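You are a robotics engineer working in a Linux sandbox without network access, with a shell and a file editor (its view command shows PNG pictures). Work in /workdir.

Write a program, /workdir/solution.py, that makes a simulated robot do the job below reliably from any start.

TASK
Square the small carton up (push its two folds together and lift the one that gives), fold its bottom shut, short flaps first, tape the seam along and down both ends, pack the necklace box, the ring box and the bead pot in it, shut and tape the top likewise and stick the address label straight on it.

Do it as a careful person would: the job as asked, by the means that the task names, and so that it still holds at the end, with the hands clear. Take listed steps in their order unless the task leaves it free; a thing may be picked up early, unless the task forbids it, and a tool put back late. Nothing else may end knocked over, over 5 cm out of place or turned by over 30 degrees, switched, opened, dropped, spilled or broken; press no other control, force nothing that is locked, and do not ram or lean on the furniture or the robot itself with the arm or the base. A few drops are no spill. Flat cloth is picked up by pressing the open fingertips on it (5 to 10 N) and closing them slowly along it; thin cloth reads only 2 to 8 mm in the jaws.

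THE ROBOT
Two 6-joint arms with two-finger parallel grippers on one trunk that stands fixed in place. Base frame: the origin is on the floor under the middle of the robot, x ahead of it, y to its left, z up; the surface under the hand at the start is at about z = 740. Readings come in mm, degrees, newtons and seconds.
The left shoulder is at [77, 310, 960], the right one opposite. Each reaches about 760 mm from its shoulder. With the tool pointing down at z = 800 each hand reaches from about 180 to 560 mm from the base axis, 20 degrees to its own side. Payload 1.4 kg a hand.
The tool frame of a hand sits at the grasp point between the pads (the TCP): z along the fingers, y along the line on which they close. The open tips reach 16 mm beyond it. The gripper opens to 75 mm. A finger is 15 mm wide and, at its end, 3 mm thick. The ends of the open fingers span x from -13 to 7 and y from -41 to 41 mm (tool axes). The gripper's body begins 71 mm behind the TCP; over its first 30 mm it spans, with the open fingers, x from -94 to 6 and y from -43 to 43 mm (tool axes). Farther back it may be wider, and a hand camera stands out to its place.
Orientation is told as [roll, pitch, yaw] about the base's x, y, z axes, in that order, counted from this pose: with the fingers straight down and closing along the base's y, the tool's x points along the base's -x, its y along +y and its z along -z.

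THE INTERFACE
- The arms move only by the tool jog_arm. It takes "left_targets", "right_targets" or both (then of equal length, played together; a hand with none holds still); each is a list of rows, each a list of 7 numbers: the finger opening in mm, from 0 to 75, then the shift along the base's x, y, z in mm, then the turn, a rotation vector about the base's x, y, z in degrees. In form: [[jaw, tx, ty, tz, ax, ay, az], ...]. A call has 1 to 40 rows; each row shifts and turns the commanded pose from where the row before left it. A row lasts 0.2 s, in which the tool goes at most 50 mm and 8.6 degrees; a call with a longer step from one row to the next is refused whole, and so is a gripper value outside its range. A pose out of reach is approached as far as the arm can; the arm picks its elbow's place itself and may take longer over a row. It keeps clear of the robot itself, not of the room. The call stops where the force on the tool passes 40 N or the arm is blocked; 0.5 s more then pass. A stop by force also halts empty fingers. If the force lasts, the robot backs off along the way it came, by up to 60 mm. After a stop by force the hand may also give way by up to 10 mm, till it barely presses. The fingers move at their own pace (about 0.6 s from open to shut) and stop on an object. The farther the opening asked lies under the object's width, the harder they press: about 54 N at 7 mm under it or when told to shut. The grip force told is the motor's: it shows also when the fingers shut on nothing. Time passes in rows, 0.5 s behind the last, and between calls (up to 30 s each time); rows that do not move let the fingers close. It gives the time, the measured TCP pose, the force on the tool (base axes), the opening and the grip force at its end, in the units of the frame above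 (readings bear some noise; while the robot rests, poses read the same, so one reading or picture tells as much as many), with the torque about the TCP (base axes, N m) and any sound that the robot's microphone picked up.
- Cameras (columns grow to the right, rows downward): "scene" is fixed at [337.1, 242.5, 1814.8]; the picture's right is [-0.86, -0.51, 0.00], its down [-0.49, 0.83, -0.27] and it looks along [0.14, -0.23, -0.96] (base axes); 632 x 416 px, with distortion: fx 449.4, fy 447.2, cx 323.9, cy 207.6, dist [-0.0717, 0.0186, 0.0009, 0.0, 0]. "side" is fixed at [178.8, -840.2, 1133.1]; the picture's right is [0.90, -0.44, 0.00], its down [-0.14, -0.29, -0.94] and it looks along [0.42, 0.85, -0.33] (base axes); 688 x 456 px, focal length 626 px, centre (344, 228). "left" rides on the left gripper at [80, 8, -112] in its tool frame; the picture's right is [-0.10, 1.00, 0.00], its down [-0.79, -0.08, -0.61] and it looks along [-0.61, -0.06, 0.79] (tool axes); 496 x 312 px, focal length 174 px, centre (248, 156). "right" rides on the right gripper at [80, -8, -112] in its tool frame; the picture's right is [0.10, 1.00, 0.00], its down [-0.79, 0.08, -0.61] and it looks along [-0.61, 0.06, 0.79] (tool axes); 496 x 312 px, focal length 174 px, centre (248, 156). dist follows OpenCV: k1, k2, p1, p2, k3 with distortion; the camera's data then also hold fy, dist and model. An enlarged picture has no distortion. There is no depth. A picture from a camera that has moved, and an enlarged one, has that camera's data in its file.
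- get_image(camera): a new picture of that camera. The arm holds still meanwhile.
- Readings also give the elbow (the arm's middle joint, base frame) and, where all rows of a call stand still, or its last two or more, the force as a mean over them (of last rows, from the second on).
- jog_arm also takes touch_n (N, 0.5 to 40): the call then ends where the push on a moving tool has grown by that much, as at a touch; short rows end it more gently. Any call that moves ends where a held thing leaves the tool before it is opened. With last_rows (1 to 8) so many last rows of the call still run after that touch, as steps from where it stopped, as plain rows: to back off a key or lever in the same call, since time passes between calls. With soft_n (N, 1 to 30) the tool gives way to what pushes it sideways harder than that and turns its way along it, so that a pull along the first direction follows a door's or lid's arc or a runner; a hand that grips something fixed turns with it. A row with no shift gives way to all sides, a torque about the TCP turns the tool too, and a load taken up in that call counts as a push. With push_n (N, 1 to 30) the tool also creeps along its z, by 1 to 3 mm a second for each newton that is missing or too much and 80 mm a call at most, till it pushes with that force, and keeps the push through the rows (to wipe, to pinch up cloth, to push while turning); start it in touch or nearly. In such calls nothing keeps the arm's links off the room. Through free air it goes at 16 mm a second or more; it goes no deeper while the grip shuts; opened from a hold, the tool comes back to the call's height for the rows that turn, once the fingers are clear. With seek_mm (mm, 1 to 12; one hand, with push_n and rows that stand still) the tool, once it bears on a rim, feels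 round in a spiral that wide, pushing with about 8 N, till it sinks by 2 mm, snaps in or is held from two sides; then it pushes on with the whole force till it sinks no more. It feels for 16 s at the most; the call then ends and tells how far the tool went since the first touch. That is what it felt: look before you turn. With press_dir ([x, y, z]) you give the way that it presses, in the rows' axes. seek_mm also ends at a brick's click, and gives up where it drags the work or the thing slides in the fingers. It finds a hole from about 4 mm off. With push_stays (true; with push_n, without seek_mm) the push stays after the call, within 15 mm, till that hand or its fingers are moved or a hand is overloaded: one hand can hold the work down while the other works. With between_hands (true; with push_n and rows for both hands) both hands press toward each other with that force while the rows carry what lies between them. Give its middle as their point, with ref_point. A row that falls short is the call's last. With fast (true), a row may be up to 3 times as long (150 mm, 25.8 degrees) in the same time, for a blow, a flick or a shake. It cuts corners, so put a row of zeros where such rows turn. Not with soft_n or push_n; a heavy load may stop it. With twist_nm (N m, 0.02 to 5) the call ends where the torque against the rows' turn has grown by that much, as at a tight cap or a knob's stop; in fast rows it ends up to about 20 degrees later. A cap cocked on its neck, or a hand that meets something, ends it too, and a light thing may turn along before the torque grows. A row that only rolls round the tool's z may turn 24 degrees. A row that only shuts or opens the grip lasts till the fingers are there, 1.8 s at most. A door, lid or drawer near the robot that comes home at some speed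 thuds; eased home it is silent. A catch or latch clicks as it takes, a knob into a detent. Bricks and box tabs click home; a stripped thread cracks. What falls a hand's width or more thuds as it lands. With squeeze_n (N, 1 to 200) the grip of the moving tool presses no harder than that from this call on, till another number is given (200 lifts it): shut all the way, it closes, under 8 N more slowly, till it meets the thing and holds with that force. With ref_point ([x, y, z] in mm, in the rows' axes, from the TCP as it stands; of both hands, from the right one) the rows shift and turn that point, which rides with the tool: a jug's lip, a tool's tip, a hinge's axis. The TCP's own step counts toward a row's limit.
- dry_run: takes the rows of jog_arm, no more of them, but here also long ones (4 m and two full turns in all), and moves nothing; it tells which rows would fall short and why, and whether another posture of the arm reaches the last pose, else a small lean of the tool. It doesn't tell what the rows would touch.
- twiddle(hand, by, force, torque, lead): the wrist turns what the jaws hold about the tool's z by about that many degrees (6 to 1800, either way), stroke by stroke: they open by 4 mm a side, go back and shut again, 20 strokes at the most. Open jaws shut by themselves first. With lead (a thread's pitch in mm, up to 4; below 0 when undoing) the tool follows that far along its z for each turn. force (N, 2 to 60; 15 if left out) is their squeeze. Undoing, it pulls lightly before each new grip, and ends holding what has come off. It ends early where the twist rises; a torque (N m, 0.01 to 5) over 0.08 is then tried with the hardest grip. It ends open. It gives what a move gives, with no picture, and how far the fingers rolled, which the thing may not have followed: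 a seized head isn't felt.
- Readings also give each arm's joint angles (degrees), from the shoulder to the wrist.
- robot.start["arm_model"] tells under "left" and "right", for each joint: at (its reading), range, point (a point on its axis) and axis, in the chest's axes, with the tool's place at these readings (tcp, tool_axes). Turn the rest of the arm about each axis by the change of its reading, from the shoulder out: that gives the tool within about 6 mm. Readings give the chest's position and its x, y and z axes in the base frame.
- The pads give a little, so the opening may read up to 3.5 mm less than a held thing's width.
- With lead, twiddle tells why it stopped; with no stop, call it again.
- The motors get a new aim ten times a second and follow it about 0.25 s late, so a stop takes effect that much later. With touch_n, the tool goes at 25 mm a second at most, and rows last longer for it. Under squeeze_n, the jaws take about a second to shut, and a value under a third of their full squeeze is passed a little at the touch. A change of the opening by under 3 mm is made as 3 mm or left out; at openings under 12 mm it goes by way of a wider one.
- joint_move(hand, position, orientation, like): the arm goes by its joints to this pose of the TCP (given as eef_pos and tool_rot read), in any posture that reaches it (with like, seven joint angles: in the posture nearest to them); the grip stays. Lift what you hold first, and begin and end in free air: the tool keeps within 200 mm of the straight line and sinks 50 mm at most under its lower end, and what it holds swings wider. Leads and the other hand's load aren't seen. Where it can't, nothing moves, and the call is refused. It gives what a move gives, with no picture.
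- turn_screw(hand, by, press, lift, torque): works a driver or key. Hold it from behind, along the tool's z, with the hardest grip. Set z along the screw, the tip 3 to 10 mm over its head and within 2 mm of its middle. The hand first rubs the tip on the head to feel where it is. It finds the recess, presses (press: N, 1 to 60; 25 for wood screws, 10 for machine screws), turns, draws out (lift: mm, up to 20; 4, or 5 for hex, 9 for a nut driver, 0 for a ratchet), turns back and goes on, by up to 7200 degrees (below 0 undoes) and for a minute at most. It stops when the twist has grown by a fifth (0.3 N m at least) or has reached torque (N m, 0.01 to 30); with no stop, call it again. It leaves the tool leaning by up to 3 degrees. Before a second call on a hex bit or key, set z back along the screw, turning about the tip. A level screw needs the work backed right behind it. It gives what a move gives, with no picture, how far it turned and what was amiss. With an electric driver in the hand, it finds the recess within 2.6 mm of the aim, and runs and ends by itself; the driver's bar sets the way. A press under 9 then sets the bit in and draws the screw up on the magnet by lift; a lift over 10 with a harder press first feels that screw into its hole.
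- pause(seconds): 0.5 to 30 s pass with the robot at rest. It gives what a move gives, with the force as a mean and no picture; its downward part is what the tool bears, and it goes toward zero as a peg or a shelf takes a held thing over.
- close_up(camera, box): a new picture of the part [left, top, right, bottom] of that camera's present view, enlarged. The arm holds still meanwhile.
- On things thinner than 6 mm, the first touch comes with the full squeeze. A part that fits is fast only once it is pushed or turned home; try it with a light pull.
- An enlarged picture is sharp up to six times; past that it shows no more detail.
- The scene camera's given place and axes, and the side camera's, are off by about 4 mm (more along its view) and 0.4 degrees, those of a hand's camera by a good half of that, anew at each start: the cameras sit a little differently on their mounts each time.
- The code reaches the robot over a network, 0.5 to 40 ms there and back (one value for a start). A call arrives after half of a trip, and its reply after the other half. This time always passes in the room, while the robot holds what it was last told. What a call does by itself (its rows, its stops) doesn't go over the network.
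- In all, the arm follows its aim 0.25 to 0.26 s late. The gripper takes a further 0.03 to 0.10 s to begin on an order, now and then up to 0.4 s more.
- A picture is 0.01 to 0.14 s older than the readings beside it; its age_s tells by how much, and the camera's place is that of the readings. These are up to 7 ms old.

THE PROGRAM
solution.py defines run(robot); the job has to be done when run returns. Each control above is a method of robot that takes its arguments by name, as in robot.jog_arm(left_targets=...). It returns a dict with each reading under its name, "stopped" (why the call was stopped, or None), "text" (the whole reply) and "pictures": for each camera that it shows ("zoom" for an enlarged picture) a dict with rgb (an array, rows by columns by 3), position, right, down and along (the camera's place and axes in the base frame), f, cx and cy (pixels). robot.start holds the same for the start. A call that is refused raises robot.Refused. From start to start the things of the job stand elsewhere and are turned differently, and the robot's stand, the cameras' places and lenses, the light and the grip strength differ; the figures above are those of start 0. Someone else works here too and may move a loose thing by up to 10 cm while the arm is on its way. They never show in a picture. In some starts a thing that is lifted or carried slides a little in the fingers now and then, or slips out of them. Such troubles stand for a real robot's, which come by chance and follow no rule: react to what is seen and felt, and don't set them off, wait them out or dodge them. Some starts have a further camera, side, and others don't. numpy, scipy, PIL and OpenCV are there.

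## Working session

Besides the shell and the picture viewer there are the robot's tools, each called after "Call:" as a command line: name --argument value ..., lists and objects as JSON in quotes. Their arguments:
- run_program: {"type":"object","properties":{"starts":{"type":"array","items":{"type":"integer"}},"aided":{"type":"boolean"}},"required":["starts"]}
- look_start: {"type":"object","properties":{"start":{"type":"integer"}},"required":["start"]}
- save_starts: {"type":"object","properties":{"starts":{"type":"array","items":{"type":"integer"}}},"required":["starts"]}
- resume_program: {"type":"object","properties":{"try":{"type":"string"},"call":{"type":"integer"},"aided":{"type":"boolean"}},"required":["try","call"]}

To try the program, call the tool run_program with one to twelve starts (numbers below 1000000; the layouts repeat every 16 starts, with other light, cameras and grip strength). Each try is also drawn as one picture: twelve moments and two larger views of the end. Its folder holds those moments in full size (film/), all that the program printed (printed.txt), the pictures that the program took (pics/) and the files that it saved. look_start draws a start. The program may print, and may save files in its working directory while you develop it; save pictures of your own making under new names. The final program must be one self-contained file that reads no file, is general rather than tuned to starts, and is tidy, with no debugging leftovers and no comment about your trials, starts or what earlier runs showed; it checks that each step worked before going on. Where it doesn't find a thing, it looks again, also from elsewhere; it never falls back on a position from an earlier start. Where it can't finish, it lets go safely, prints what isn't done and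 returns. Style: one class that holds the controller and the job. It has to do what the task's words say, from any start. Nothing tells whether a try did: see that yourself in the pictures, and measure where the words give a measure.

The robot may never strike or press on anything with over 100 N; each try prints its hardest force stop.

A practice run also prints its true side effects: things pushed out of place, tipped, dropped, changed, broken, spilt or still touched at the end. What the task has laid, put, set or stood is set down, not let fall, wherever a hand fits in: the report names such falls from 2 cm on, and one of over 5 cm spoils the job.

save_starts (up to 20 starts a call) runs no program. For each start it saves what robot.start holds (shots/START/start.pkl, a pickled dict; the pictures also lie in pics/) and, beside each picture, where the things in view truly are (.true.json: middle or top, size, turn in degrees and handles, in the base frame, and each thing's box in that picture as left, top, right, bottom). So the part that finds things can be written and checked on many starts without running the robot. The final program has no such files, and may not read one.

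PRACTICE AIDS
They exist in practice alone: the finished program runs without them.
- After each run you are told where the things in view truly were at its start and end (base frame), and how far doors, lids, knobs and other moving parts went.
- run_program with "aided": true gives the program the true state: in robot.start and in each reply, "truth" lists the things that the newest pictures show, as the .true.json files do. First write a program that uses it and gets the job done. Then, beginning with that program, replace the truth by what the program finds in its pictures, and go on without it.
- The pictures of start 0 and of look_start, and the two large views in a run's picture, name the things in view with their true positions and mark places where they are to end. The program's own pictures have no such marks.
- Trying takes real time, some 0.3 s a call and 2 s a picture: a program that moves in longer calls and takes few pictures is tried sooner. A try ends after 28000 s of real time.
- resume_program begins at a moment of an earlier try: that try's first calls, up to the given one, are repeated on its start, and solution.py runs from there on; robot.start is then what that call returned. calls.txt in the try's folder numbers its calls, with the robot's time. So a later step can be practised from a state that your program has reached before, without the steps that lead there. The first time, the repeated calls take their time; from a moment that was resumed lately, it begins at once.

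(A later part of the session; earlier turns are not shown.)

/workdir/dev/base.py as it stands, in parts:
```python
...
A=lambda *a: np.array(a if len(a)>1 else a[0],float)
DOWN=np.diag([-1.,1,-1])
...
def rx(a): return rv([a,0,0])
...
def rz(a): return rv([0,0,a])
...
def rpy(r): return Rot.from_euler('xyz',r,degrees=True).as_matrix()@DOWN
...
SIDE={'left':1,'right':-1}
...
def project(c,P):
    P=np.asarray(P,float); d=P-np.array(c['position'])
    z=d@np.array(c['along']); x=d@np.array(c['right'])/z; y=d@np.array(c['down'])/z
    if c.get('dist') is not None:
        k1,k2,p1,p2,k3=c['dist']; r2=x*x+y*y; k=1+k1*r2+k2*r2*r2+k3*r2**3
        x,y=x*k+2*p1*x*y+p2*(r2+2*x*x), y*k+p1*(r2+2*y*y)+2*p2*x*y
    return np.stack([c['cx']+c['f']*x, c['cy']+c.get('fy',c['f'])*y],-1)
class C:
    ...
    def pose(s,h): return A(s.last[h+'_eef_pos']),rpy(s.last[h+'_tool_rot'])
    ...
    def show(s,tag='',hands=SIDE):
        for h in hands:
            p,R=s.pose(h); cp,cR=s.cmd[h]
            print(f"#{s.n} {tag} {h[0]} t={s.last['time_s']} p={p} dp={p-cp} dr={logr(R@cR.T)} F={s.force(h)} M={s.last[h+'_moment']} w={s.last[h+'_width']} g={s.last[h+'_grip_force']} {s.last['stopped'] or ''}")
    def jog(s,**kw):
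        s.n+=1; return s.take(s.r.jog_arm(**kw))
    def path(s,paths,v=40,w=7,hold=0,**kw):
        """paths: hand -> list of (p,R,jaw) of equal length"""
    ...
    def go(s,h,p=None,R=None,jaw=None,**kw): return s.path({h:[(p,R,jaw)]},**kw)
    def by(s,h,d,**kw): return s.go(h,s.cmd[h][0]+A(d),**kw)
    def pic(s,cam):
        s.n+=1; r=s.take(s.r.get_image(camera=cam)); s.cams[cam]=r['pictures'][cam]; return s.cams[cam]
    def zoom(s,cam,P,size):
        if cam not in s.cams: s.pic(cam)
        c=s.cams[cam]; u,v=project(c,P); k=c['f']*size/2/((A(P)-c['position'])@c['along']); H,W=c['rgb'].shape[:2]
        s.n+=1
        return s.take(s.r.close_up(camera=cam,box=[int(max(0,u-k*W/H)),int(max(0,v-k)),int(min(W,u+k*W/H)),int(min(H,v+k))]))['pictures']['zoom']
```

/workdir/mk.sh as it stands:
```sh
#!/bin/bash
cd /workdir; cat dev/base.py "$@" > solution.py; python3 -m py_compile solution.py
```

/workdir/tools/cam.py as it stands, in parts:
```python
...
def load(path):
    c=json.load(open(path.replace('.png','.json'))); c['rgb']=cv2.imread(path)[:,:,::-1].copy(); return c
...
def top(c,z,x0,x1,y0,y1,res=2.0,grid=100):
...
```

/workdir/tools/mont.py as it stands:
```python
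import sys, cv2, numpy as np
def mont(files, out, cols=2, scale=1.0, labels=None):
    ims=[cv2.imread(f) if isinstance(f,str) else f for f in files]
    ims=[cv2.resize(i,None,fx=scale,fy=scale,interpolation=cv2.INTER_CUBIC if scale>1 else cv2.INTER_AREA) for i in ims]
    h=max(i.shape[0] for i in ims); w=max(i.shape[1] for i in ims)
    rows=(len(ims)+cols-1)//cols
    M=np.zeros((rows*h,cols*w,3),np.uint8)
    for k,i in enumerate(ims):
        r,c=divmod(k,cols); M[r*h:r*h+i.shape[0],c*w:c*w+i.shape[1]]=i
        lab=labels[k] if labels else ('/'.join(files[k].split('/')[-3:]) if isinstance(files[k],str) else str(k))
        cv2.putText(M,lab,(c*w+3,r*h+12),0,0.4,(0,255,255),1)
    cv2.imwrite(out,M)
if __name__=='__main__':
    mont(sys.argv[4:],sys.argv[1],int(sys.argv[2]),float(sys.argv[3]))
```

Call:
run_program --starts '[4]'

```text
start 4: the program ran to its end; ended at 15 s after 22 calls; force stops 0; side effects: none; picture: runs/004_start4/film.png
truly, at the start (base frame, mm): small carton middle [475.0, -249.0, 742.0], turned 0.0 degrees; necklace box middle [431.0, 43.0, 753.0], turned 179.0 degrees; small carton inside top [475.0, -293.0, 813.0], turned 0.0 degrees; ring box middle [463.0, -61.0, 758.0], turned 178.0 degrees; bead pot middle [521.0, 140.0, 767.0], turned 166.0 degrees; address label middle [617.0, 81.0, 815.0], turned -78.0 degrees; small carton left bottom flap middle [444.0, -331.0, 748.0], turned to 0.0 degrees (shut 90.0, open 0.0); small carton left wall middle [445.0, -249.0, 748.0], turned to 2.0 degrees (shut 90.0, open 0.0); small carton front bottom flap middle [475.0, -335.0, 742.0], turned to 0.0 degrees (shut 90.0, open 0.0); small carton left top flap middle [445.0, -166.0, 748.0], turned to 0.0 degrees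 (shut 90.0, open 0.0); small carton front top flap middle [475.0, -162.0, 742.0], turned to 0.0 degrees (shut 90.0, open 0.0); red tape gun middle [499.0, -513.0, 769.0], turned 5.0 degrees; small carton back bottom flap middle [614.0, -335.0, 751.0], turned to 0.0 degrees (shut 90.0, open 0.0); small carton back wall middle [615.0, -249.0, 751.0], turned to 178.0 degrees (shut 90.0, open 0.0); small carton back top flap middle [615.0, -163.0, 751.0], turned to 0.0 degrees (shut 90.0, open 0.0); small carton right bottom flap middle [645.0, -331.0, 744.0], turned to -0.0 degrees (shut 90.0, open 0.0)
truly, at the end (base frame, mm): small carton middle [475.0, -249.0, 742.0], turned 0.0 degrees; necklace box middle [431.0, 43.0, 753.0], turned 179.0 degrees; small carton inside top [475.0, -293.0, 813.0], turned 0.0 degrees; ring box middle [463.0, -61.0, 758.0], turned 178.0 degrees; bead pot middle [521.0, 140.0, 767.0], turned 166.0 degrees; address label middle [617.0, 81.0, 815.0], turned -78.0 degrees; small carton left bottom flap middle [444.0, -331.0, 748.0], turned to 0.0 degrees (shut 90.0, open 0.0); small carton left wall middle [445.0, -249.0, 748.0], turned to 2.0 degrees (shut 90.0, open 0.0); small carton front bottom flap middle [475.0, -335.0, 742.0], turned to 0.0 degrees (shut 90.0, open 0.0); small carton left top flap middle [445.0, -166.0, 748.0], turned to 0.0 degrees (shut 90.0, open 0.0); small carton front top flap middle [475.0, -162.0, 742.0], turned to 0.0 degrees (shut 90.0, open 0.0); red tape gun middle [499.0, -513.0, 769.0], turned 5.0 degrees; small carton back bottom flap middle [614.0, -335.0, 751.0], turned to 0.0 degrees (shut 90.0, open 0.0); small carton back wall middle [615.0, -249.0, 751.0], turned to 178.0 degrees (shut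 90.0, open 0.0); small carton right bottom flap middle [645.0, -331.0, 744.0], turned to -0.0 degrees (shut 90.0, open 0.0); small carton back top flap middle [615.0, -163.0, 751.0], turned to 0.0 degrees (shut 90.0, open 0.0)
truly, parts that move: small carton left bottom flap turns from 90 (shut) to 0 (open) degrees: 0 at the start, 0 to 0 on the way, 0 at the end; small carton left wall turns from 90 (shut) to 0 (open) degrees: 2 at the start, 2 to 2 on the way, 2 at the end; small carton front bottom flap turns from 90 (shut) to 0 (open) degrees: 0 at the start, 0 to 0 on the way, 0 at the end; small carton left top flap turns from 90 (shut) to 0 (open) degrees: 0 at the start, 0 to 0 on the way, 0 at the end; small carton front top flap turns from 90 (shut) to 0 (open) degrees: 0 at the start, 0 to 0 on the way, 0 at the end; small carton back bottom flap turns from 90 (shut) to 0 (open) degrees: 0 at the start, 0 to 0 on the way, 0 at the end; small carton back wall turns from 90 (shut) to 0 (open) degrees: 178 at the start, 178 to 178 on the way, 178 at the end; small carton back top flap turns from 90 (shut) to 0 (open) degrees: 0 at the start, 0 to 0 on the way, 0 at the end
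#0 start l t=0.0 p=[298.4 406.7 981.2] dp=[0. 0. 0.] dr=[0. 0. 0.] F=[-0.4  0.4 -0.7] M=[0.02, 0.03, -0.01] w=75.1 g=0.0 
#0 start r t=0.0 p=[ 334.7 -293.2 1000.4] dp=[0. 0. 0.] dr=[0. 0. 0.] F=[0.1 0.2 0.1] M=[-0.03, 0.04, 0.0] w=75.1 g=0.0 
time_s: 1.4
left_eef_pos: [298.3, 406.8, 981.3]
left_tool_rot: [0.7, -0.2, 0.2]
left_ft_force: [-0.2, -0.4, 0.0]
left_moment: [-0.03, -0.05, -0.02]
left_width: 75.1
left_grip_force: 0.0
left_joint angles: [-20.4, 6.1, 0.0, 97.9, 75.7, 90.6, -20.2]
left_elbow: [105.2, 317.1, 1222.9]
right_eef_pos: [400.4, -397.0, 962.0]
right_tool_rot: [0.0, -0.4, -0.2]
right_ft_force: [-3.2, -0.1, -0.5]
right_moment: [0.0, 0.01, 0.0]
right_width: 75.1
right_grip_force: 0.2
right_joint angles: [-14.2, 27.6, 0.0, 74.2, 77.8, 89.9, -14.0]
right_elbow: [197.9, -334.9, 1193.9]
right joints allow a turn about the tool's z of: [140.0, -100.0]
chest position: [-0.1, -0.0, 959.9]
chest axes: [[1.0, 0.0, 0.0], [0.0, 1.0, 0.0], [0.0, 0.0, 1.0]]
#1 a r t=1.4 p=[ 400.4 -397.   962. ] dp=[0.4 3.  2. ] dr=[-0.  -0.4 -0.2] F=[-3.2 -0.1 -0.5] M=[0.0, 0.01, 0.0] w=75.1 g=0.2 
#2 still r t=2.1 p=[ 400.4 -396.8  962.2] dp=[0.4 3.2 2.2] dr=[-0.1 -0.4 -0.2] F=[-0.7  1.  -0.5] M=[-0.02, 0.01, 0.0] w=75.1 g=0.0 
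#3 still r t=2.8 p=[ 400.4 -396.8  962.2] dp=[0.4 3.2 2.2] dr=[-0.1 -0.4 -0.2] F=[-1.6  1.2 -0.1] M=[0.02, 0.0, -0.01] w=75.1 g=0.1 
#4 still r t=3.5 p=[ 400.4 -396.8  962.2] dp=[0.4 3.2 2.2] dr=[-0.1 -0.4 -0.2] F=[-0.2  0.5 -0.2] M=[-0.01, -0.04, -0.02] w=75.1 g=0.1 
#5 -2 r t=4.3 p=[ 400.6 -397.4  961.4] dp=[0.6 2.6 3.4] dr=[-0.1 -0.4 -0.2] F=[0.1 1.  0.4] M=[0.01, 0.01, 0.02] w=75.1 g=0.1 
#6 -2 r t=5.0 p=[ 400.4 -397.3  959.8] dp=[0.4 2.7 3.8] dr=[-0.1 -0.4 -0.1] F=[ 0.  -0.2 -0.6] M=[0.0, 0.02, -0.01] w=75.1 g=0.0 
#7 +10 r t=5.7 p=[ 400.2 -397.9  966.4] dp=[0.2 2.1 0.4] dr=[-0.  -0.3 -0.2] F=[-2.   0.9 -0.5] M=[0.01, -0.03, -0.03] w=75.1 g=0.1 
#8 b r t=7.4 p=[ 302.9 -198.7  999.6] dp=[ 2.9  1.3 -0.4] dr=[ 0.3 -0.1  0. ] F=[0.8 0.  0.9] M=[0.02, 0.0, 0.03] w=75.1 g=0.1 
#13 c r t=10.3 p=[ 561.3 -540.   903.6] dp=[1.3 0.  3.6] dr=[-0.6 -0.8 -0.1] F=[ 2.5 -1.5  0.8] M=[-0.04, 0.02, -0.02] w=75.1 g=0.1 
#16 d r t=12.5 p=[ 612.  -440.1  875.2] dp=[ -8.  -20.1  15.2] dr=[-0.5 -1.6  9.9] F=[ 1.   0.5 -0.2] M=[0.02, 0.0, 0.07] w=75.1 g=0.1 
#19 b r t=15.1 p=[ 287.9 -322.7 1007.6] dp=[-12.1 -22.7   7.6] dr=[ 3.8 -0.   8.4] F=[ 2.4 -0.7  1.7] M=[-0.03, 0.0, -0.05] w=75.1 g=0.1
```

```bash
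cd /workdir; cat > last.sh <<'EOF'
#!/bin/bash
ls -d /workdir/runs/* | sort -V | tail -1
EOF
chmod +x last.sh; R=$(./last.sh); python3 tools/mont.py view/a.png 3 1 $(ls $R/pics/*.png | grep -v /000_)
```

```text
(no output)
```

View /workdir/view/a.png

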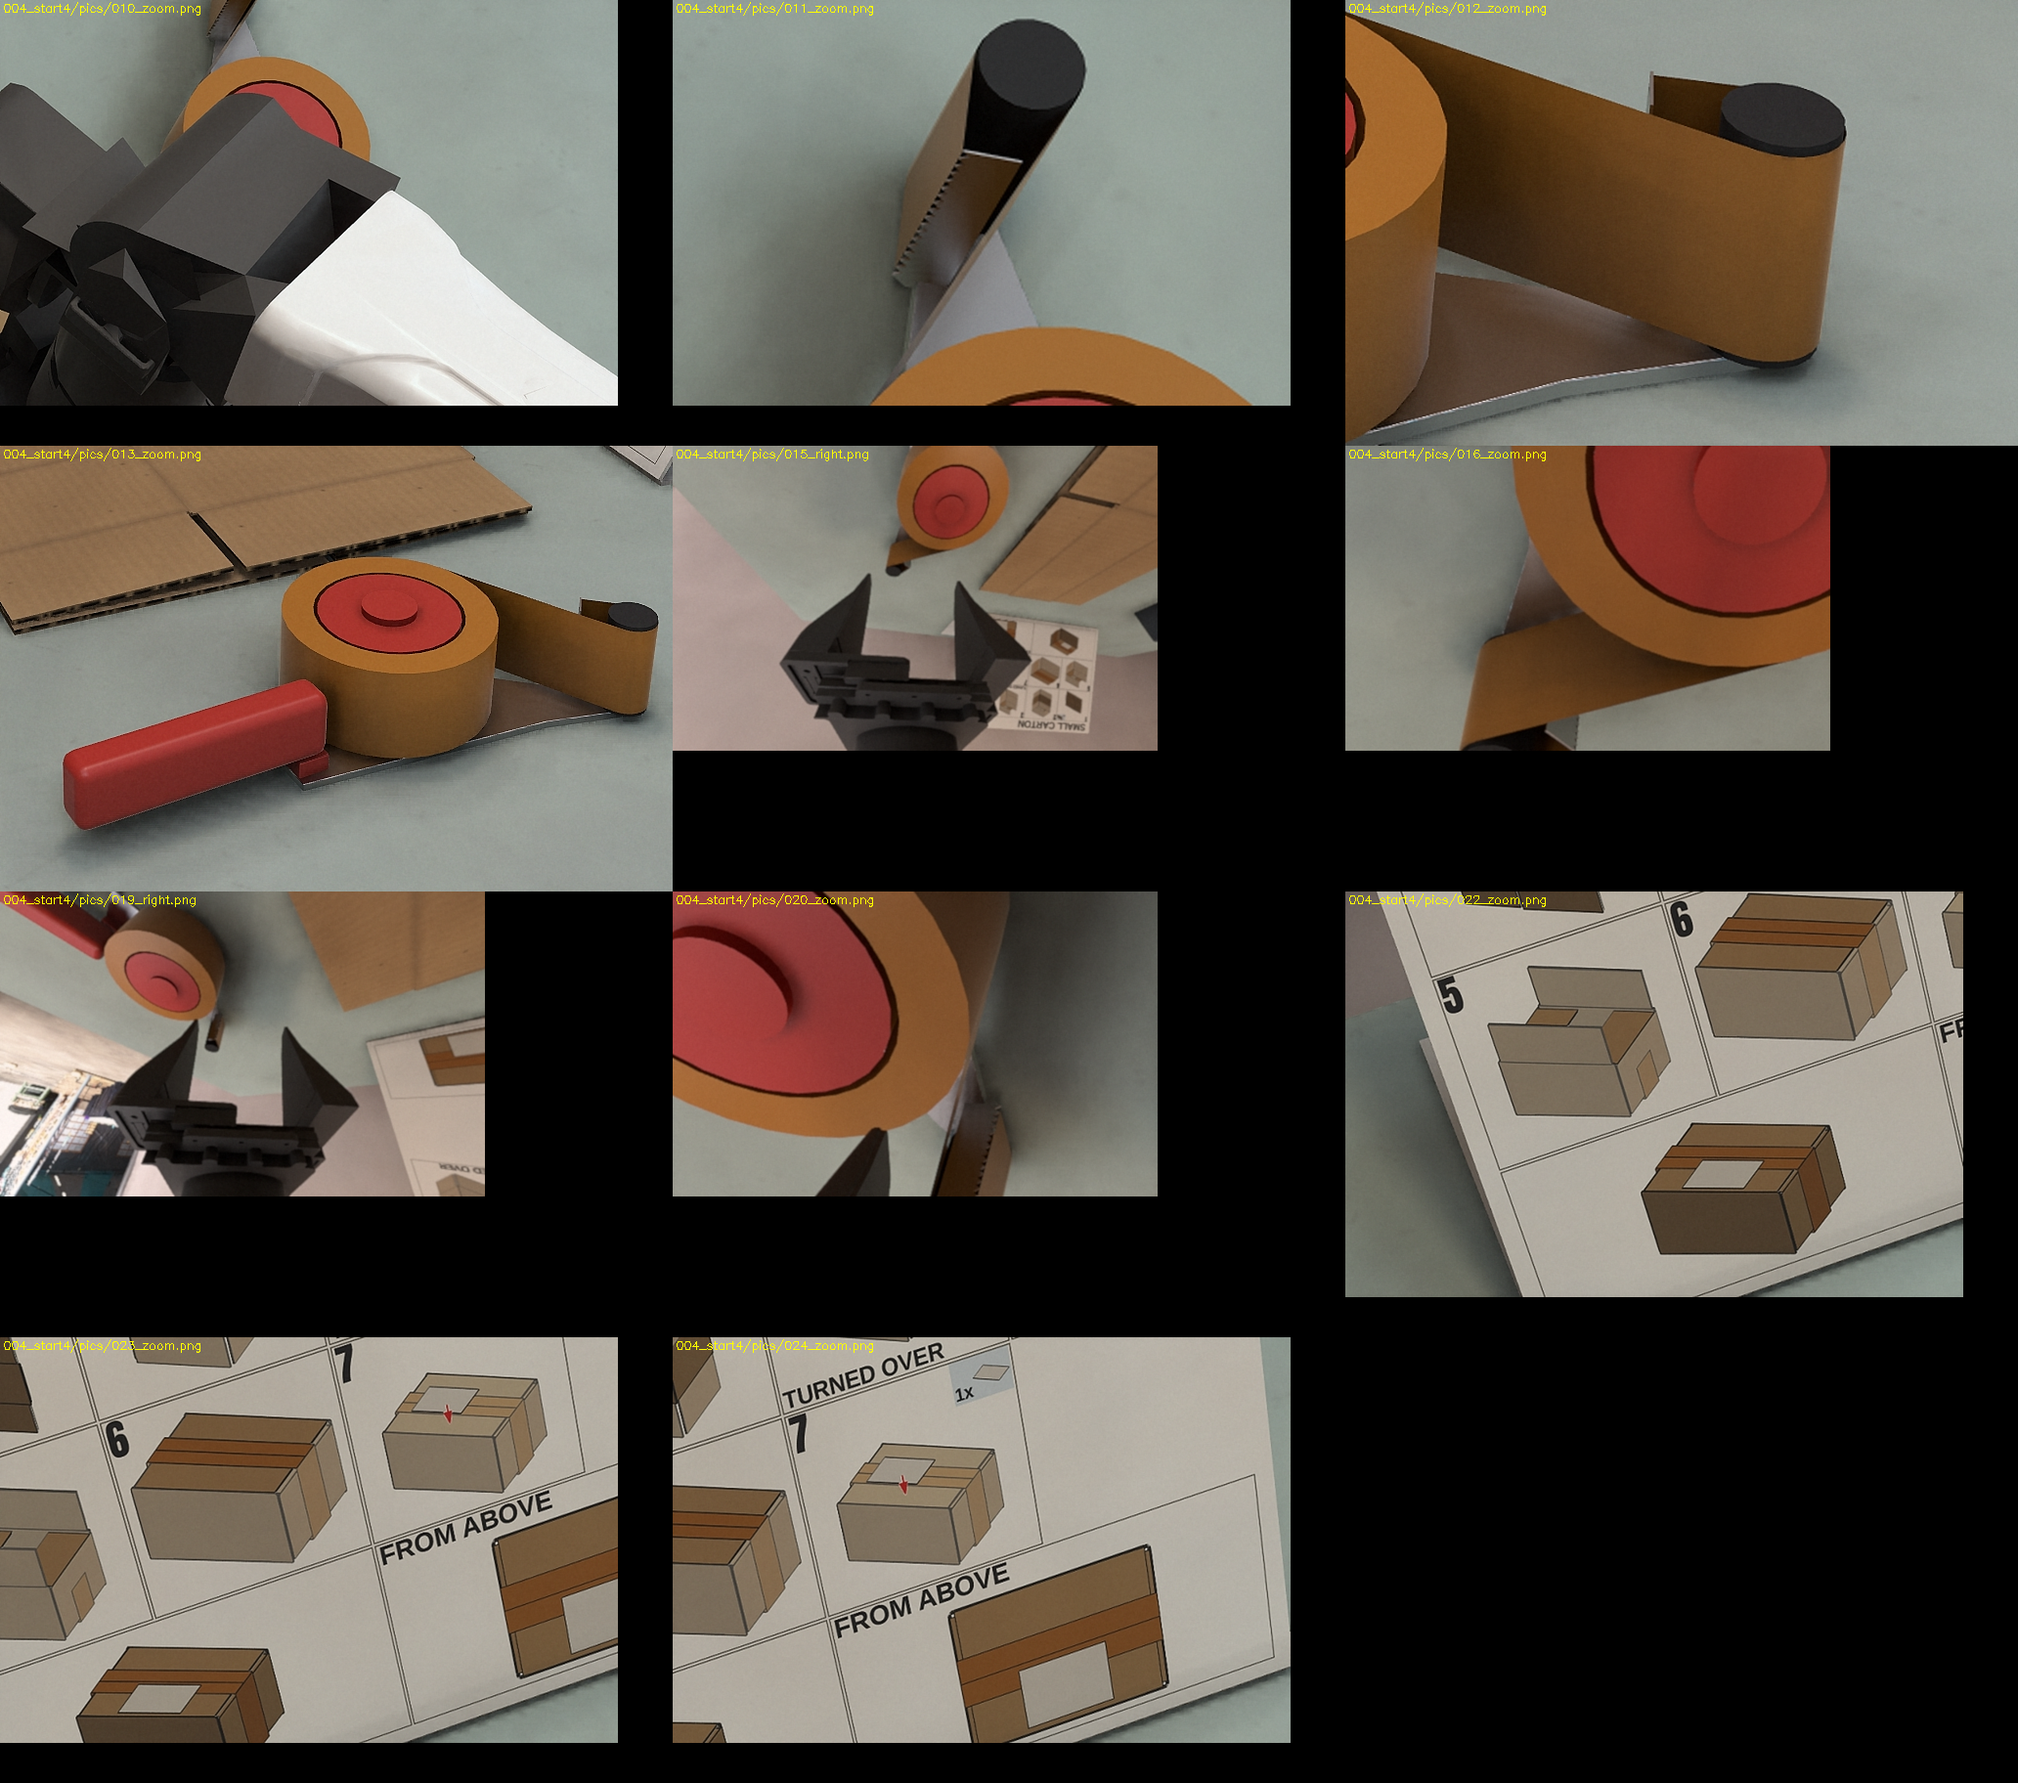

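```bash
cd /workdir; python3 - <<'EOF'
import sys; sys.path.insert(0,'tools')
from cam import *; from mont import mont
a=top(load('runs/002_start3/pics/005_zoom.png'),796,310,660,-560,-380,0.4,20)
b=top(load('runs/004_start4/pics/011_zoom.png'),796,560,680,-600,-490,0.2,10)
c=top(load('runs/004_start4/pics/013_zoom.png'),796,320,670,-620,-440,0.4,20)
d=top(load('runs/004_start4/pics/013_zoom.png'),785,320,670,-620,-440,0.4,20)
mont([a,b,c,d],'view/a.png',4)
EOF
```

```text
(no output)
```

View /workdir/view/a.png

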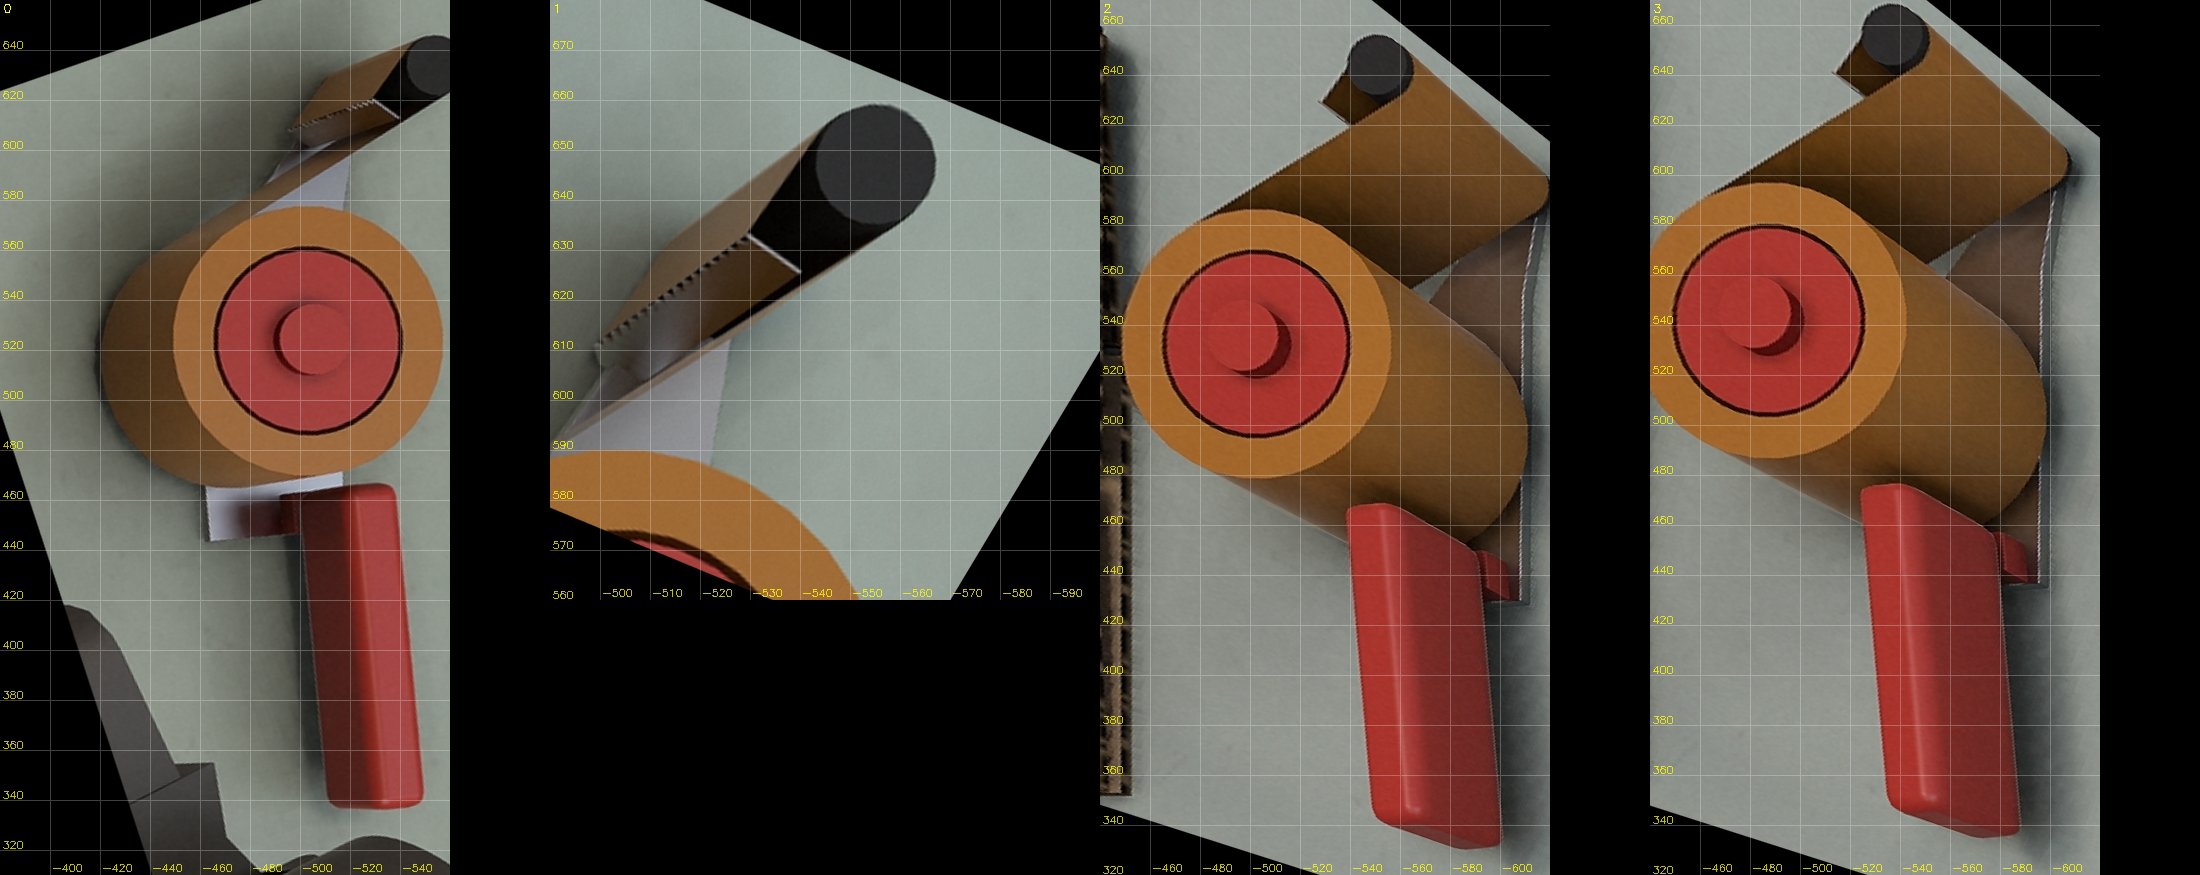

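```bash
cd /workdir; cat > dev/e2.py <<'EOF'
def run(robot):
    c=C(robot); cam=c.cams['side']; p=A(380,-330,900)
    d=p-cam['position']; a=np.degrees(np.arctan2(d[1],d[0])); print(cam['position'],a)
    for yaw,jaw in ((a-90,75),(a,75),(a,0)):
        c.go('right',p,rpy([0,0,yaw]),jaw,hold=3); c.show('',['right']); c.zoom('side',p+A(0,0,110),300); c.zoom('side',p+A(0,0,30),110); c.pic('right')
EOF
./mk.sh dev/e2.py
```

```text
(no output)
```

Call:
run_program --starts '[13]'

```text
start 13: the program ran to its end; ended at 8 s after 12 calls; force stops 0; side effects: none; picture: runs/005_start13/film.png
truly, at the start (base frame, mm): small carton middle [435.0, -177.0, 742.0], turned -27.0 degrees; necklace box middle [490.0, 86.0, 753.0], turned 107.0 degrees; small carton inside top [415.0, -216.0, 813.0], turned -27.0 degrees; ring box middle [362.0, 19.0, 758.0], turned -77.0 degrees; bead pot middle [619.0, -24.0, 767.0], turned -32.0 degrees; address label middle [622.0, 99.0, 815.0], turned -78.0 degrees; small carton left bottom flap middle [371.0, -236.0, 748.0], turned to 0.0 degrees (shut 90.0, open 0.0); small carton left wall middle [408.0, -163.0, 748.0], turned to 2.0 degrees (shut 90.0, open 0.0); small carton front bottom flap middle [396.0, -254.0, 742.0], turned to 0.0 degrees (shut 90.0, open 0.0); small carton left top flap middle [446.0, -90.0, 748.0], turned to 0.0 degrees (shut 90.0, open 0.0); small carton front top flap middle [475.0, -100.0, 742.0], turned to 0.0 degrees (shut 90.0, open 0.0); small carton back bottom flap middle [520.0, -318.0, 751.0], turned to 0.0 degrees (shut 90.0, open 0.0); small carton back wall middle [559.0, -241.0, 751.0], turned to 178.0 degrees (shut 90.0, open 0.0); small carton back top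 flap middle [599.0, -164.0, 751.0], turned to 0.0 degrees (shut 90.0, open 0.0); small carton right bottom flap middle [548.0, -328.0, 744.0], turned to -0.0 degrees (shut 90.0, open 0.0)
truly, at the end (base frame, mm): small carton middle [435.0, -177.0, 742.0], turned -27.0 degrees; necklace box middle [490.0, 86.0, 753.0], turned 107.0 degrees; small carton inside top [415.0, -216.0, 813.0], turned -27.0 degrees; ring box middle [362.0, 19.0, 758.0], turned -77.0 degrees; bead pot middle [619.0, -24.0, 767.0], turned -32.0 degrees; address label middle [622.0, 99.0, 815.0], turned -78.0 degrees; small carton front bottom flap middle [396.0, -254.0, 742.0], turned to 0.0 degrees (shut 90.0, open 0.0); small carton left bottom flap middle [371.0, -236.0, 748.0], turned to 0.0 degrees (shut 90.0, open 0.0); small carton back bottom flap middle [520.0, -318.0, 751.0], turned to 0.0 degrees (shut 90.0, open 0.0); small carton left wall middle [408.0, -163.0, 748.0], turned to 2.0 degrees (shut 90.0, open 0.0); small carton right bottom flap middle [548.0, -328.0, 744.0], turned to -0.0 degrees (shut 90.0, open 0.0); small carton back wall middle [559.0, -241.0, 751.0], turned to 178.0 degrees (shut 90.0, open 0.0); small carton left top flap middle [446.0, -90.0, 748.0], turned to 0.0 degrees (shut 90.0, open 0.0); small carton front top flap middle [475.0, -100.0, 742.0], turned to 0.0 degrees (shut 90.0, open 0.0); red tape gun middle [498.0, -563.0, 769.0], turned 5.0 degrees; small carton back top flap middle [599.0, -164.0, 751.0], turned to 0.0 degrees (shut 90.0, open 0.0)
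truly, parts that move: small carton left bottom flap turns from 90 (shut) to 0 (open) degrees: 0 at the start, 0 to 0 on the way, 0 at the end; small carton left wall turns from 90 (shut) to 0 (open) degrees: 2 at the start, 2 to 2 on the way, 2 at the end; small carton front bottom flap turns from 90 (shut) to 0 (open) degrees: 0 at the start, 0 to 0 on the way, 0 at the end; small carton left top flap turns from 90 (shut) to 0 (open) degrees: 0 at the start, 0 to 0 on the way, 0 at the end; small carton front top flap turns from 90 (shut) to 0 (open) degrees: 0 at the start, 0 to 0 on the way, 0 at the end; small carton back bottom flap turns from 90 (shut) to 0 (open) degrees: 0 at the start, 0 to 0 on the way, 0 at the end; small carton back wall turns from 90 (shut) to 0 (open) degrees: 178 at the start, 178 to 178 on the way, 178 at the end; small carton back top flap turns from 90 (shut) to 0 (open) degrees: 0 at the start, 0 to 0 on the way, 0 at the end
[ 103.9 -780.3 1196.7] 58.485589900445206
#1  r t=2.4 p=[ 379.  -328.   900.4] dp=[-1.   2.   0.4] dr=[0.1 0.3 0.2] F=[-1.3 -0.4  0.5] M=[0.0, 0.05, 0.02] w=74.9 g=0.0 
#5  r t=6.2 p=[ 379.8 -330.3  899. ] dp=[-0.2 -0.3 -1. ] dr=[ 0.1  0.3 -0.3] F=[ 0.5 -0.5 -0.6] M=[0.0, -0.02, -0.02] w=74.9 g=0.1 
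#9  r t=8.0 p=[ 379.5 -330.3  898.8] dp=[-0.5 -0.3 -1.2] dr=[ 0.1  0.3 -0.1] F=[ 1.3  0.1 -0.3] M=[0.0, -0.02, 0.01] w=0.0 g=43.9
```

```bash
cd /workdir; cat > tools/handview.py <<'EOF'
import sys,glob; sys.path.insert(0,'tools')
exec(open('dev/base.py').read())
from cam import *; from mont import mont
R=sys.argv[1]; fs=sorted(f for f in glob.glob(R+'/pics/*zoom.png'))
P=[(A(379,-328,900.4),rpy([0,0,-31.3])),(A(379.8,-330.3,899),rpy([0,0,58.2])),(A(379.5,-330.3,898.8),rpy([0,0,58.4]))]
out=[]
for k,f in enumerate(fs):
    c=load(f); p,T=P[k//2]; ax=T[:,0] if k<2 else T[:,1]; res=0.6 if k%2==0 else 0.25
    us=np.arange(-130,130,res) if k%2==0 else np.arange(-65,65,res); zs=np.arange(-260,30,res) if k%2==0 else np.arange(-95,25,res)
    Z,U=np.meshgrid(zs,us,indexing='ij'); uv=project(c,p+U[...,None]*ax+Z[...,None]*T[:,2]).astype(np.float32)
    im=cv2.remap(c['rgb'][:,:,::-1],uv[...,0],uv[...,1],1); im=(255*(im/255.)**0.55).astype(np.uint8); o=im.copy(); g=20 if k%2==0 else 10
    for u in range(-120,130,g): x=int((u-us[0])/res); cv2.line(o,(x,0),(x,999),(255,255,255)); cv2.putText(im,str(u),(x,im.shape[0]-3),0,0.3,(0,255,255))
    for z in range(-260,30,g): y=int((z-zs[0])/res); cv2.line(o,(0,y),(999,y),(255,255,255)); cv2.putText(im,str(z),(0,y),0,0.3,(0,255,255))
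    out.append(cv2.addWeighted(im,.8,o,.2,0))
mont(out[::2]+out[1::2],'view/a.png',3)
EOF
python3 tools/handview.py $(./last.sh)
```

```text
(no output)
```

View /workdir/view/a.png

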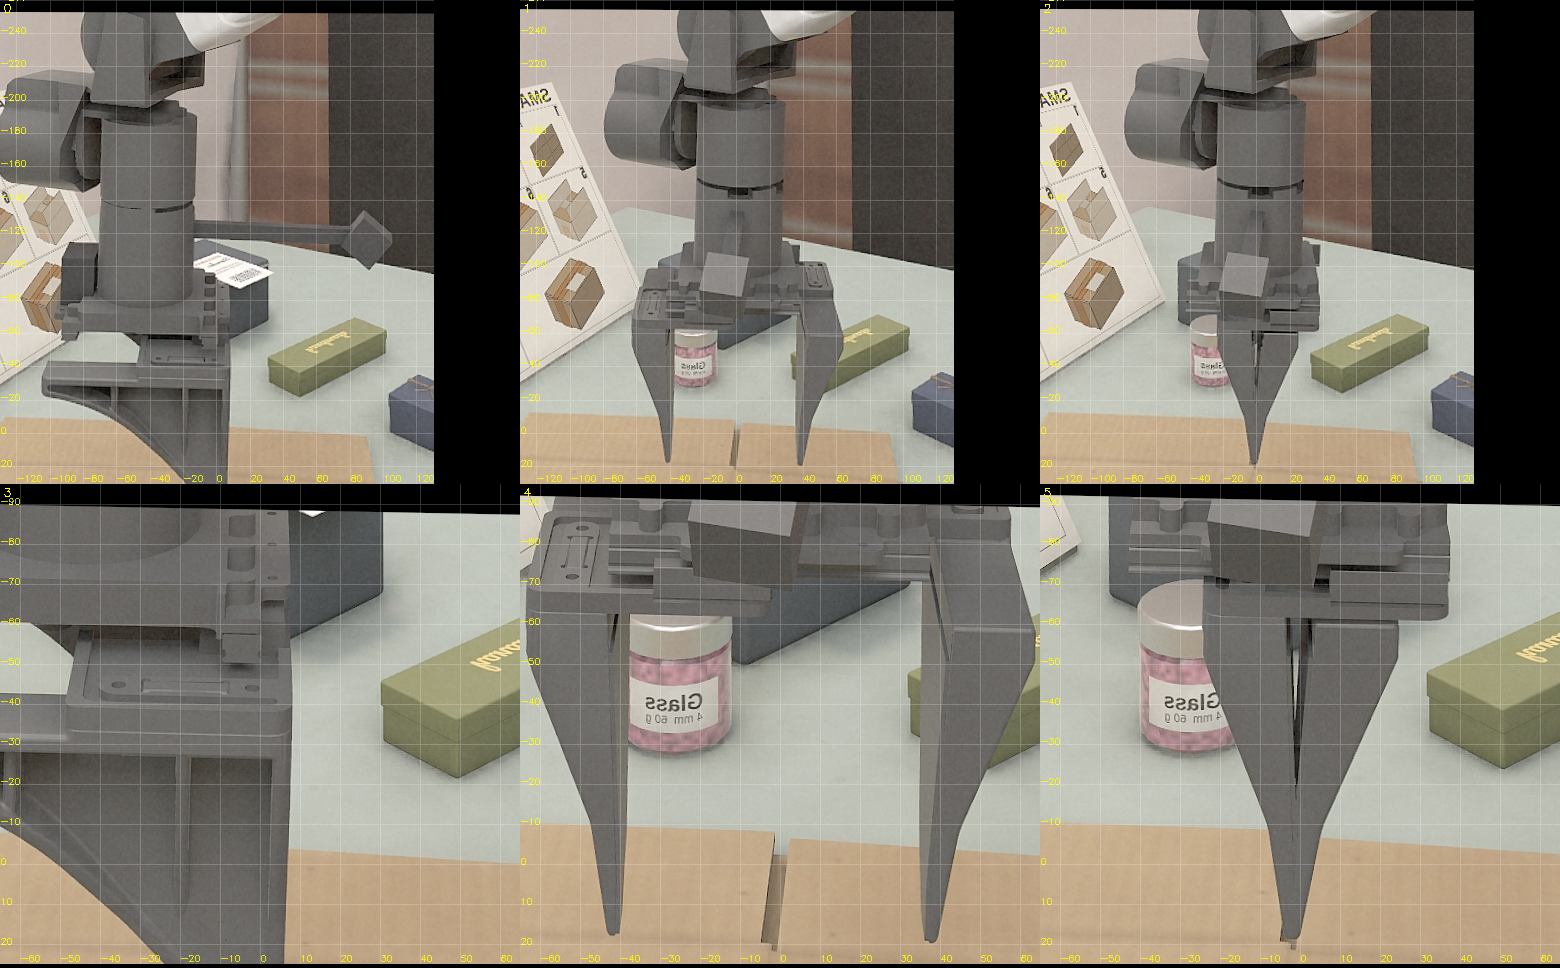

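```bash
cd /workdir; cat >> dev/base.py <<'EOF'
    def tip(s,h,p,R): return A(p)-R@A(0,0,16)
    def ang(s):
        T=s.truth; g=lambda n: T.get('small carton '+n,{}).get('now')
        c=T.get('small carton',{})
        return f"c={c.get('centre')} yaw={c.get('yaw')} tilt={c.get('tilt')} walls={g('left wall')},{g('back wall')},{g('right wall')} bot(l,r,f,b)={[g(x+' bottom flap') for x in ('left','right','front','back')]} top={[g(x+' top flap') for x in ('left','right','front','back')]}"
    def touch(s,h,d,n=3,step=4,**kw):
        d=A(d); m=int(np.ceil(np.linalg.norm(d)/step)); p0=s.cmd[h][0]
        r=s.jog(**{h+'_targets':[[float(s.jaw[h]),*map(float,d/m),0,0,0]]*m},touch_n=n,**kw)
        s.cmd[h]=s.pose(h) if r['stopped'] else (p0+d,s.cmd[h][1]); return r
EOF
cat > dev/e3.py <<'EOF'
def run(robot):
    c=C(robot); t=c.truth['small carton']; o=A(t['centre']); Q=rz(t['yaw']+90); ex=Q@A(0,-1,0); Z=A(0,0,1); o[2]=740
    RL=Q@rx(-40)@DOWN; RR=Q@rx(35)@DOWN
    a=o-ex*115; b=o+ex*255
    c.path({'left':[(c.tip('left',a+Z*160,RL),RL,0),(c.tip('left',a+Z*25,RL),RL,0)],'right':[(c.tip('right',b+Z*160,RR),RR,0),(c.tip('right',b+Z*25,RR),RR,0)]}); c.show('above')
    for h in SIDE:
        r=c.touch(h,[0,0,-40]); c.show('touch',[h]); print(r['text'].split('\n')[0], r['text'].split('\n')[-1], 'tip', c.pose(h)[0]+c.pose(h)[1]@A(0,0,16))
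        c.by(h,[0,0,1]); c.show('up',[h])
    c.zoom('side',a,120); c.zoom('scene',b,160)
    c.by('left',ex*13,v=8); c.show('L in',['left'])
    for k in range(5):
        c.by('right',-ex*4,v=4); c.show('R in'); 
    c.pic('scene'); print(c.ang())
    p0=c.cmd['right'][0]
    for th in (8,16,30,45,60,75,90,100,110):
        s,co=np.sin(np.radians(th)),np.cos(np.radians(th))
        c.go('right',p0+ex*140*(co-1)+Z*140*(s-0.035),v=8); c.show(f'th{th}'); c.pic('side'); print(c.ang())
    c.by('right',ex*80+Z*30,v=10); c.pic('side'); print(c.ang())
    c.r.pause(seconds=5); c.pic('scene'); print(c.ang())
EOF
./mk.sh dev/e3.py
```

```text
(no output)
```

Call:
run_program --starts '[15]' --aided true

```text
start 15: the program ran to its end; ended at 34 s after 36 calls; force stops 0; side effects: none; picture: runs/006_start15/film.png
truly, at the start (base frame, mm): small carton middle [413.0, -93.0, 742.0], turned -92.0 degrees; necklace box middle [471.0, 102.0, 753.0], turned -90.0 degrees; small carton inside top [369.0, -91.0, 813.0], turned -92.0 degrees; ring box middle [585.0, 39.0, 758.0], turned 108.0 degrees; bead pot middle [316.0, 65.0, 767.0], turned 53.0 degrees; address label middle [586.0, 186.0, 815.0], turned -79.0 degrees; small carton left bottom flap middle [332.0, -60.0, 748.0], turned to 0.0 degrees (shut 90.0, open 0.0); small carton front bottom flap middle [327.0, -90.0, 742.0], turned to 0.0 degrees (shut 90.0, open 0.0); small carton back bottom flap middle [322.0, -229.0, 751.0], turned to 0.0 degrees (shut 90.0, open 0.0); small carton left wall middle [414.0, -62.0, 748.0], turned to 2.0 degrees (shut 90.0, open 0.0); small carton back wall middle [409.0, -232.0, 751.0], turned to 178.0 degrees (shut 90.0, open 0.0); small carton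 left top flap middle [497.0, -65.0, 748.0], turned to 0.0 degrees (shut 90.0, open 0.0); small carton front top flap middle [500.0, -96.0, 742.0], turned to 0.0 degrees (shut 90.0, open 0.0); small carton back top flap middle [495.0, -235.0, 751.0], turned to 0.0 degrees (shut 90.0, open 0.0); red tape gun middle [499.0, -463.0, 769.0], turned 5.0 degrees
truly, at the end (base frame, mm): small carton middle [413.0, -93.0, 742.0], turned -92.0 degrees; necklace box middle [471.0, 101.0, 753.0], turned -90.0 degrees; small carton inside top [369.0, -91.0, 813.0], turned -92.0 degrees; ring box middle [585.0, 39.0, 758.0], turned 108.0 degrees; bead pot middle [316.0, 65.0, 767.0], turned 53.0 degrees; address label middle [586.0, 186.0, 815.0], turned -79.0 degrees; small carton left wall middle [414.0, -62.0, 748.0], turned to 2.0 degrees (shut 90.0, open 0.0); small carton left bottom flap middle [332.0, -60.0, 748.0], turned to 0.0 degrees (shut 90.0, open 0.0); small carton left top flap middle [497.0, -65.0, 748.0], turned to 0.0 degrees (shut 90.0, open 0.0); small carton front bottom flap middle [327.0, -90.0, 742.0], turned to 0.0 degrees (shut 90.0, open 0.0); small carton front top flap middle [500.0, -96.0, 742.0], turned to 0.0 degrees (shut 90.0, open 0.0); small carton back wall middle [409.0, -232.0, 751.0], turned to 178.0 degrees (shut 90.0, open 0.0); small carton back top flap middle [495.0, -235.0, 751.0], turned to 0.0 degrees (shut 90.0, open 0.0); small carton back bottom flap middle [322.0, -229.0, 751.0], turned to 0.0 degrees (shut 90.0, open 0.0); label feeder middle [624.0, 194.0, 777.0], turned -79.0 degrees; red tape gun middle [499.0, -463.0, 769.0], turned 5.0 degrees
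truly, parts that move: small carton left bottom flap turns from 90 (shut) to 0 (open) degrees: 0 at the start, 0 to 0 on the way, 0 at the end; small carton front bottom flap turns from 90 (shut) to 0 (open) degrees: 0 at the start, 0 to 0 on the way, 0 at the end; small carton back bottom flap turns from 90 (shut) to 0 (open) degrees: 0 at the start, 0 to 0 on the way, 0 at the end; small carton left wall turns from 90 (shut) to 0 (open) degrees: 2 at the start, 2 to 2 on the way, 2 at the end; small carton back wall turns from 90 (shut) to 0 (open) degrees: 178 at the start, 178 to 178 on the way, 178 at the end; small carton left top flap turns from 90 (shut) to 0 (open) degrees: 0 at the start, 0 to 0 on the way, 0 at the end; small carton front top flap turns from 90 (shut) to 0 (open) degrees: 0 at the start, 0 to 0 on the way, 0 at the end; small carton back top flap turns from 90 (shut) to 0 (open) degrees: 0 at the start, 0 to 0 on the way, 0 at the end
w=0.0 g=40.4 
#21 th45 r t=18.3 p=[ 405.8 -299.6  868.7] dp=[-1.9 -4.  -3.4] dr=[-0.4  0.2 -0. ] F=[ 0.6 -1.  -1.5] M=[-0.05, -0.03, 0.05] w=0.0 g=39.6 
c=[413.0, -93.0, 742.0] yaw=-92.0 tilt=0 walls=2.0,178.0,None bot(l,r,f,b)=[0.0, None, 0.0, 0.0] top=[0.0, None, 0.0, 0.0]
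#23 th60 l t=19.9 p=[415.3  18.9 768.6] dp=[-2.   0.5 -0.2] dr=[-0.1  0.2 -0.2] F=[-1.2  0.6 -0.2] M=[-0.04, 0.01, 0.05] w=0.0 g=40.2 
#23 th60 r t=19.9 p=[ 408.3 -269.9  891.9] dp=[-0.4 -3.2 -2.4] dr=[-0.5  0.1 -0. ] F=[-0.7 -0.3 -1.4] M=[0.01, -0.05, 0.02] w=0.0 g=40.0 
c=[413.0, -93.0, 742.0] yaw=-92.0 tilt=0 walls=2.0,178.0,None bot(l,r,f,b)=[0.0, None, 0.0, 0.0] top=[0.0, None, 0.0, 0.0]
#25 th75 l t=21.5 p=[415.4  18.9 768.6] dp=[-1.9  0.5 -0.2] dr=[-0.1  0.2 -0.2] F=[-0.8  0.1 -0.5] M=[0.0, 0.02, -0.02] w=0.0 g=40.3 
#25 th75 r t=21.5 p=[ 408.4 -235.8  905.7] dp=[-1.5 -2.9 -2.6] dr=[-0.6  0.7  0. ] F=[ 0.  -0.8 -0.8] M=[-0.02, 0.02, 0.05] w=0.0 g=40.1 
c=[413.0, -93.0, 742.0] yaw=-92.0 tilt=0 walls=2.0,178.0,None bot(l,r,f,b)=[0.0, None, 0.0, 0.0] top=[0.0, None, 0.0, 0.0]
#27 th90 l t=23.1 p=[415.4  18.8 768.5] dp=[-1.9  0.4 -0.3] dr=[-0.1  0.2 -0.2] F=[-0.7  0.2  0. ] M=[0.01, 0.02, -0.01] w=0.0 g=40.5 
#27 th90 r t=23.1 p=[ 411.4 -198.9  910.6] dp=[ 0.2 -2.2 -2.5] dr=[-0.6  0.2 -0.1] F=[ 1.1 -0.6  0.2] M=[-0.03, 0.02, 0.0] w=0.0 g=39.7 
c=[413.0, -93.0, 742.0] yaw=-92.0 tilt=0 walls=2.0,178.0,None bot(l,r,f,b)=[0.0, None, 0.0, 0.0] top=[0.0, None, 0.0, 0.0]
#29 th100 l t=24.5 p=[415.4  18.8 768.5] dp=[-1.9  0.4 -0.3] dr=[-0.1  0.2 -0.2] F=[-0.9  0.7  0.9] M=[0.0, 0.04, -0.03] w=0.0 g=39.6 
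#29 th100 r t=24.5 p=[ 413.1 -173.8  911.5] dp=[ 1.1 -1.4  0.5] dr=[-0.4 -0.2 -0.1] F=[-0.8 -0.6  0.6] M=[-0.04, 0.01, 0.02] w=0.0 g=40.6 
c=[413.0, -93.0, 742.0] yaw=-92.0 tilt=0 walls=2.0,178.0,None bot(l,r,f,b)=[0.0, None, 0.0, 0.0] top=[0.0, None, 0.0, 0.0]
#31 th110 l t=25.9 p=[415.4  18.8 768.5] dp=[-1.9  0.4 -0.3] dr=[-0.1  0.2 -0.2] F=[1.  0.4 0.9] M=[0.02, 0.02, -0.02] w=0.0 g=40.3 
#31 th110 r t=25.9 p=[ 413.9 -150.5  908.3] dp=[ 1.  -1.7  3.6] dr=[-0.  -0.5 -0.1] F=[ 0.3 -0.7  0.5] M=[0.03, -0.01, 0.01] w=0.0 g=39.9 
c=[413.0, -93.0, 742.0] yaw=-92.0 tilt=0 walls=2.0,178.0,None bot(l,r,f,b)=[0.0, None, 0.0, 0.0] top=[0.0, None, 0.0, 0.0]
c=[413.0, -93.0, 742.0] yaw=-92.0 tilt=0 walls=2.0,178.0,None bot(l,r,f,b)=[0.0, None, 0.0, 0.0] top=[0.0, None, 0.0, 0.0]
c=[413.0, -93.0, 742.0] yaw=-92.0 tilt=0 walls=2.0,178.0,None bot(l,r,f,b)=[0.0, None, 0.0, 0.0] top=[0.0, None, 0.0, 0.0]
```

```bash
cd /workdir; cat > pics.sh <<'EOF'
#!/bin/bash
# pics.sh cols scale [grep pattern] [run]
cd /workdir; R=${4:-$(./last.sh)}; python3 tools/mont.py view/a.png $1 $2 $(ls $R/pics/*.png | grep -v /000_ | grep -E "${3:-.}")
EOF
chmod +x pics.sh; ./pics.sh 4 0.6
```

```text
(no output)
```

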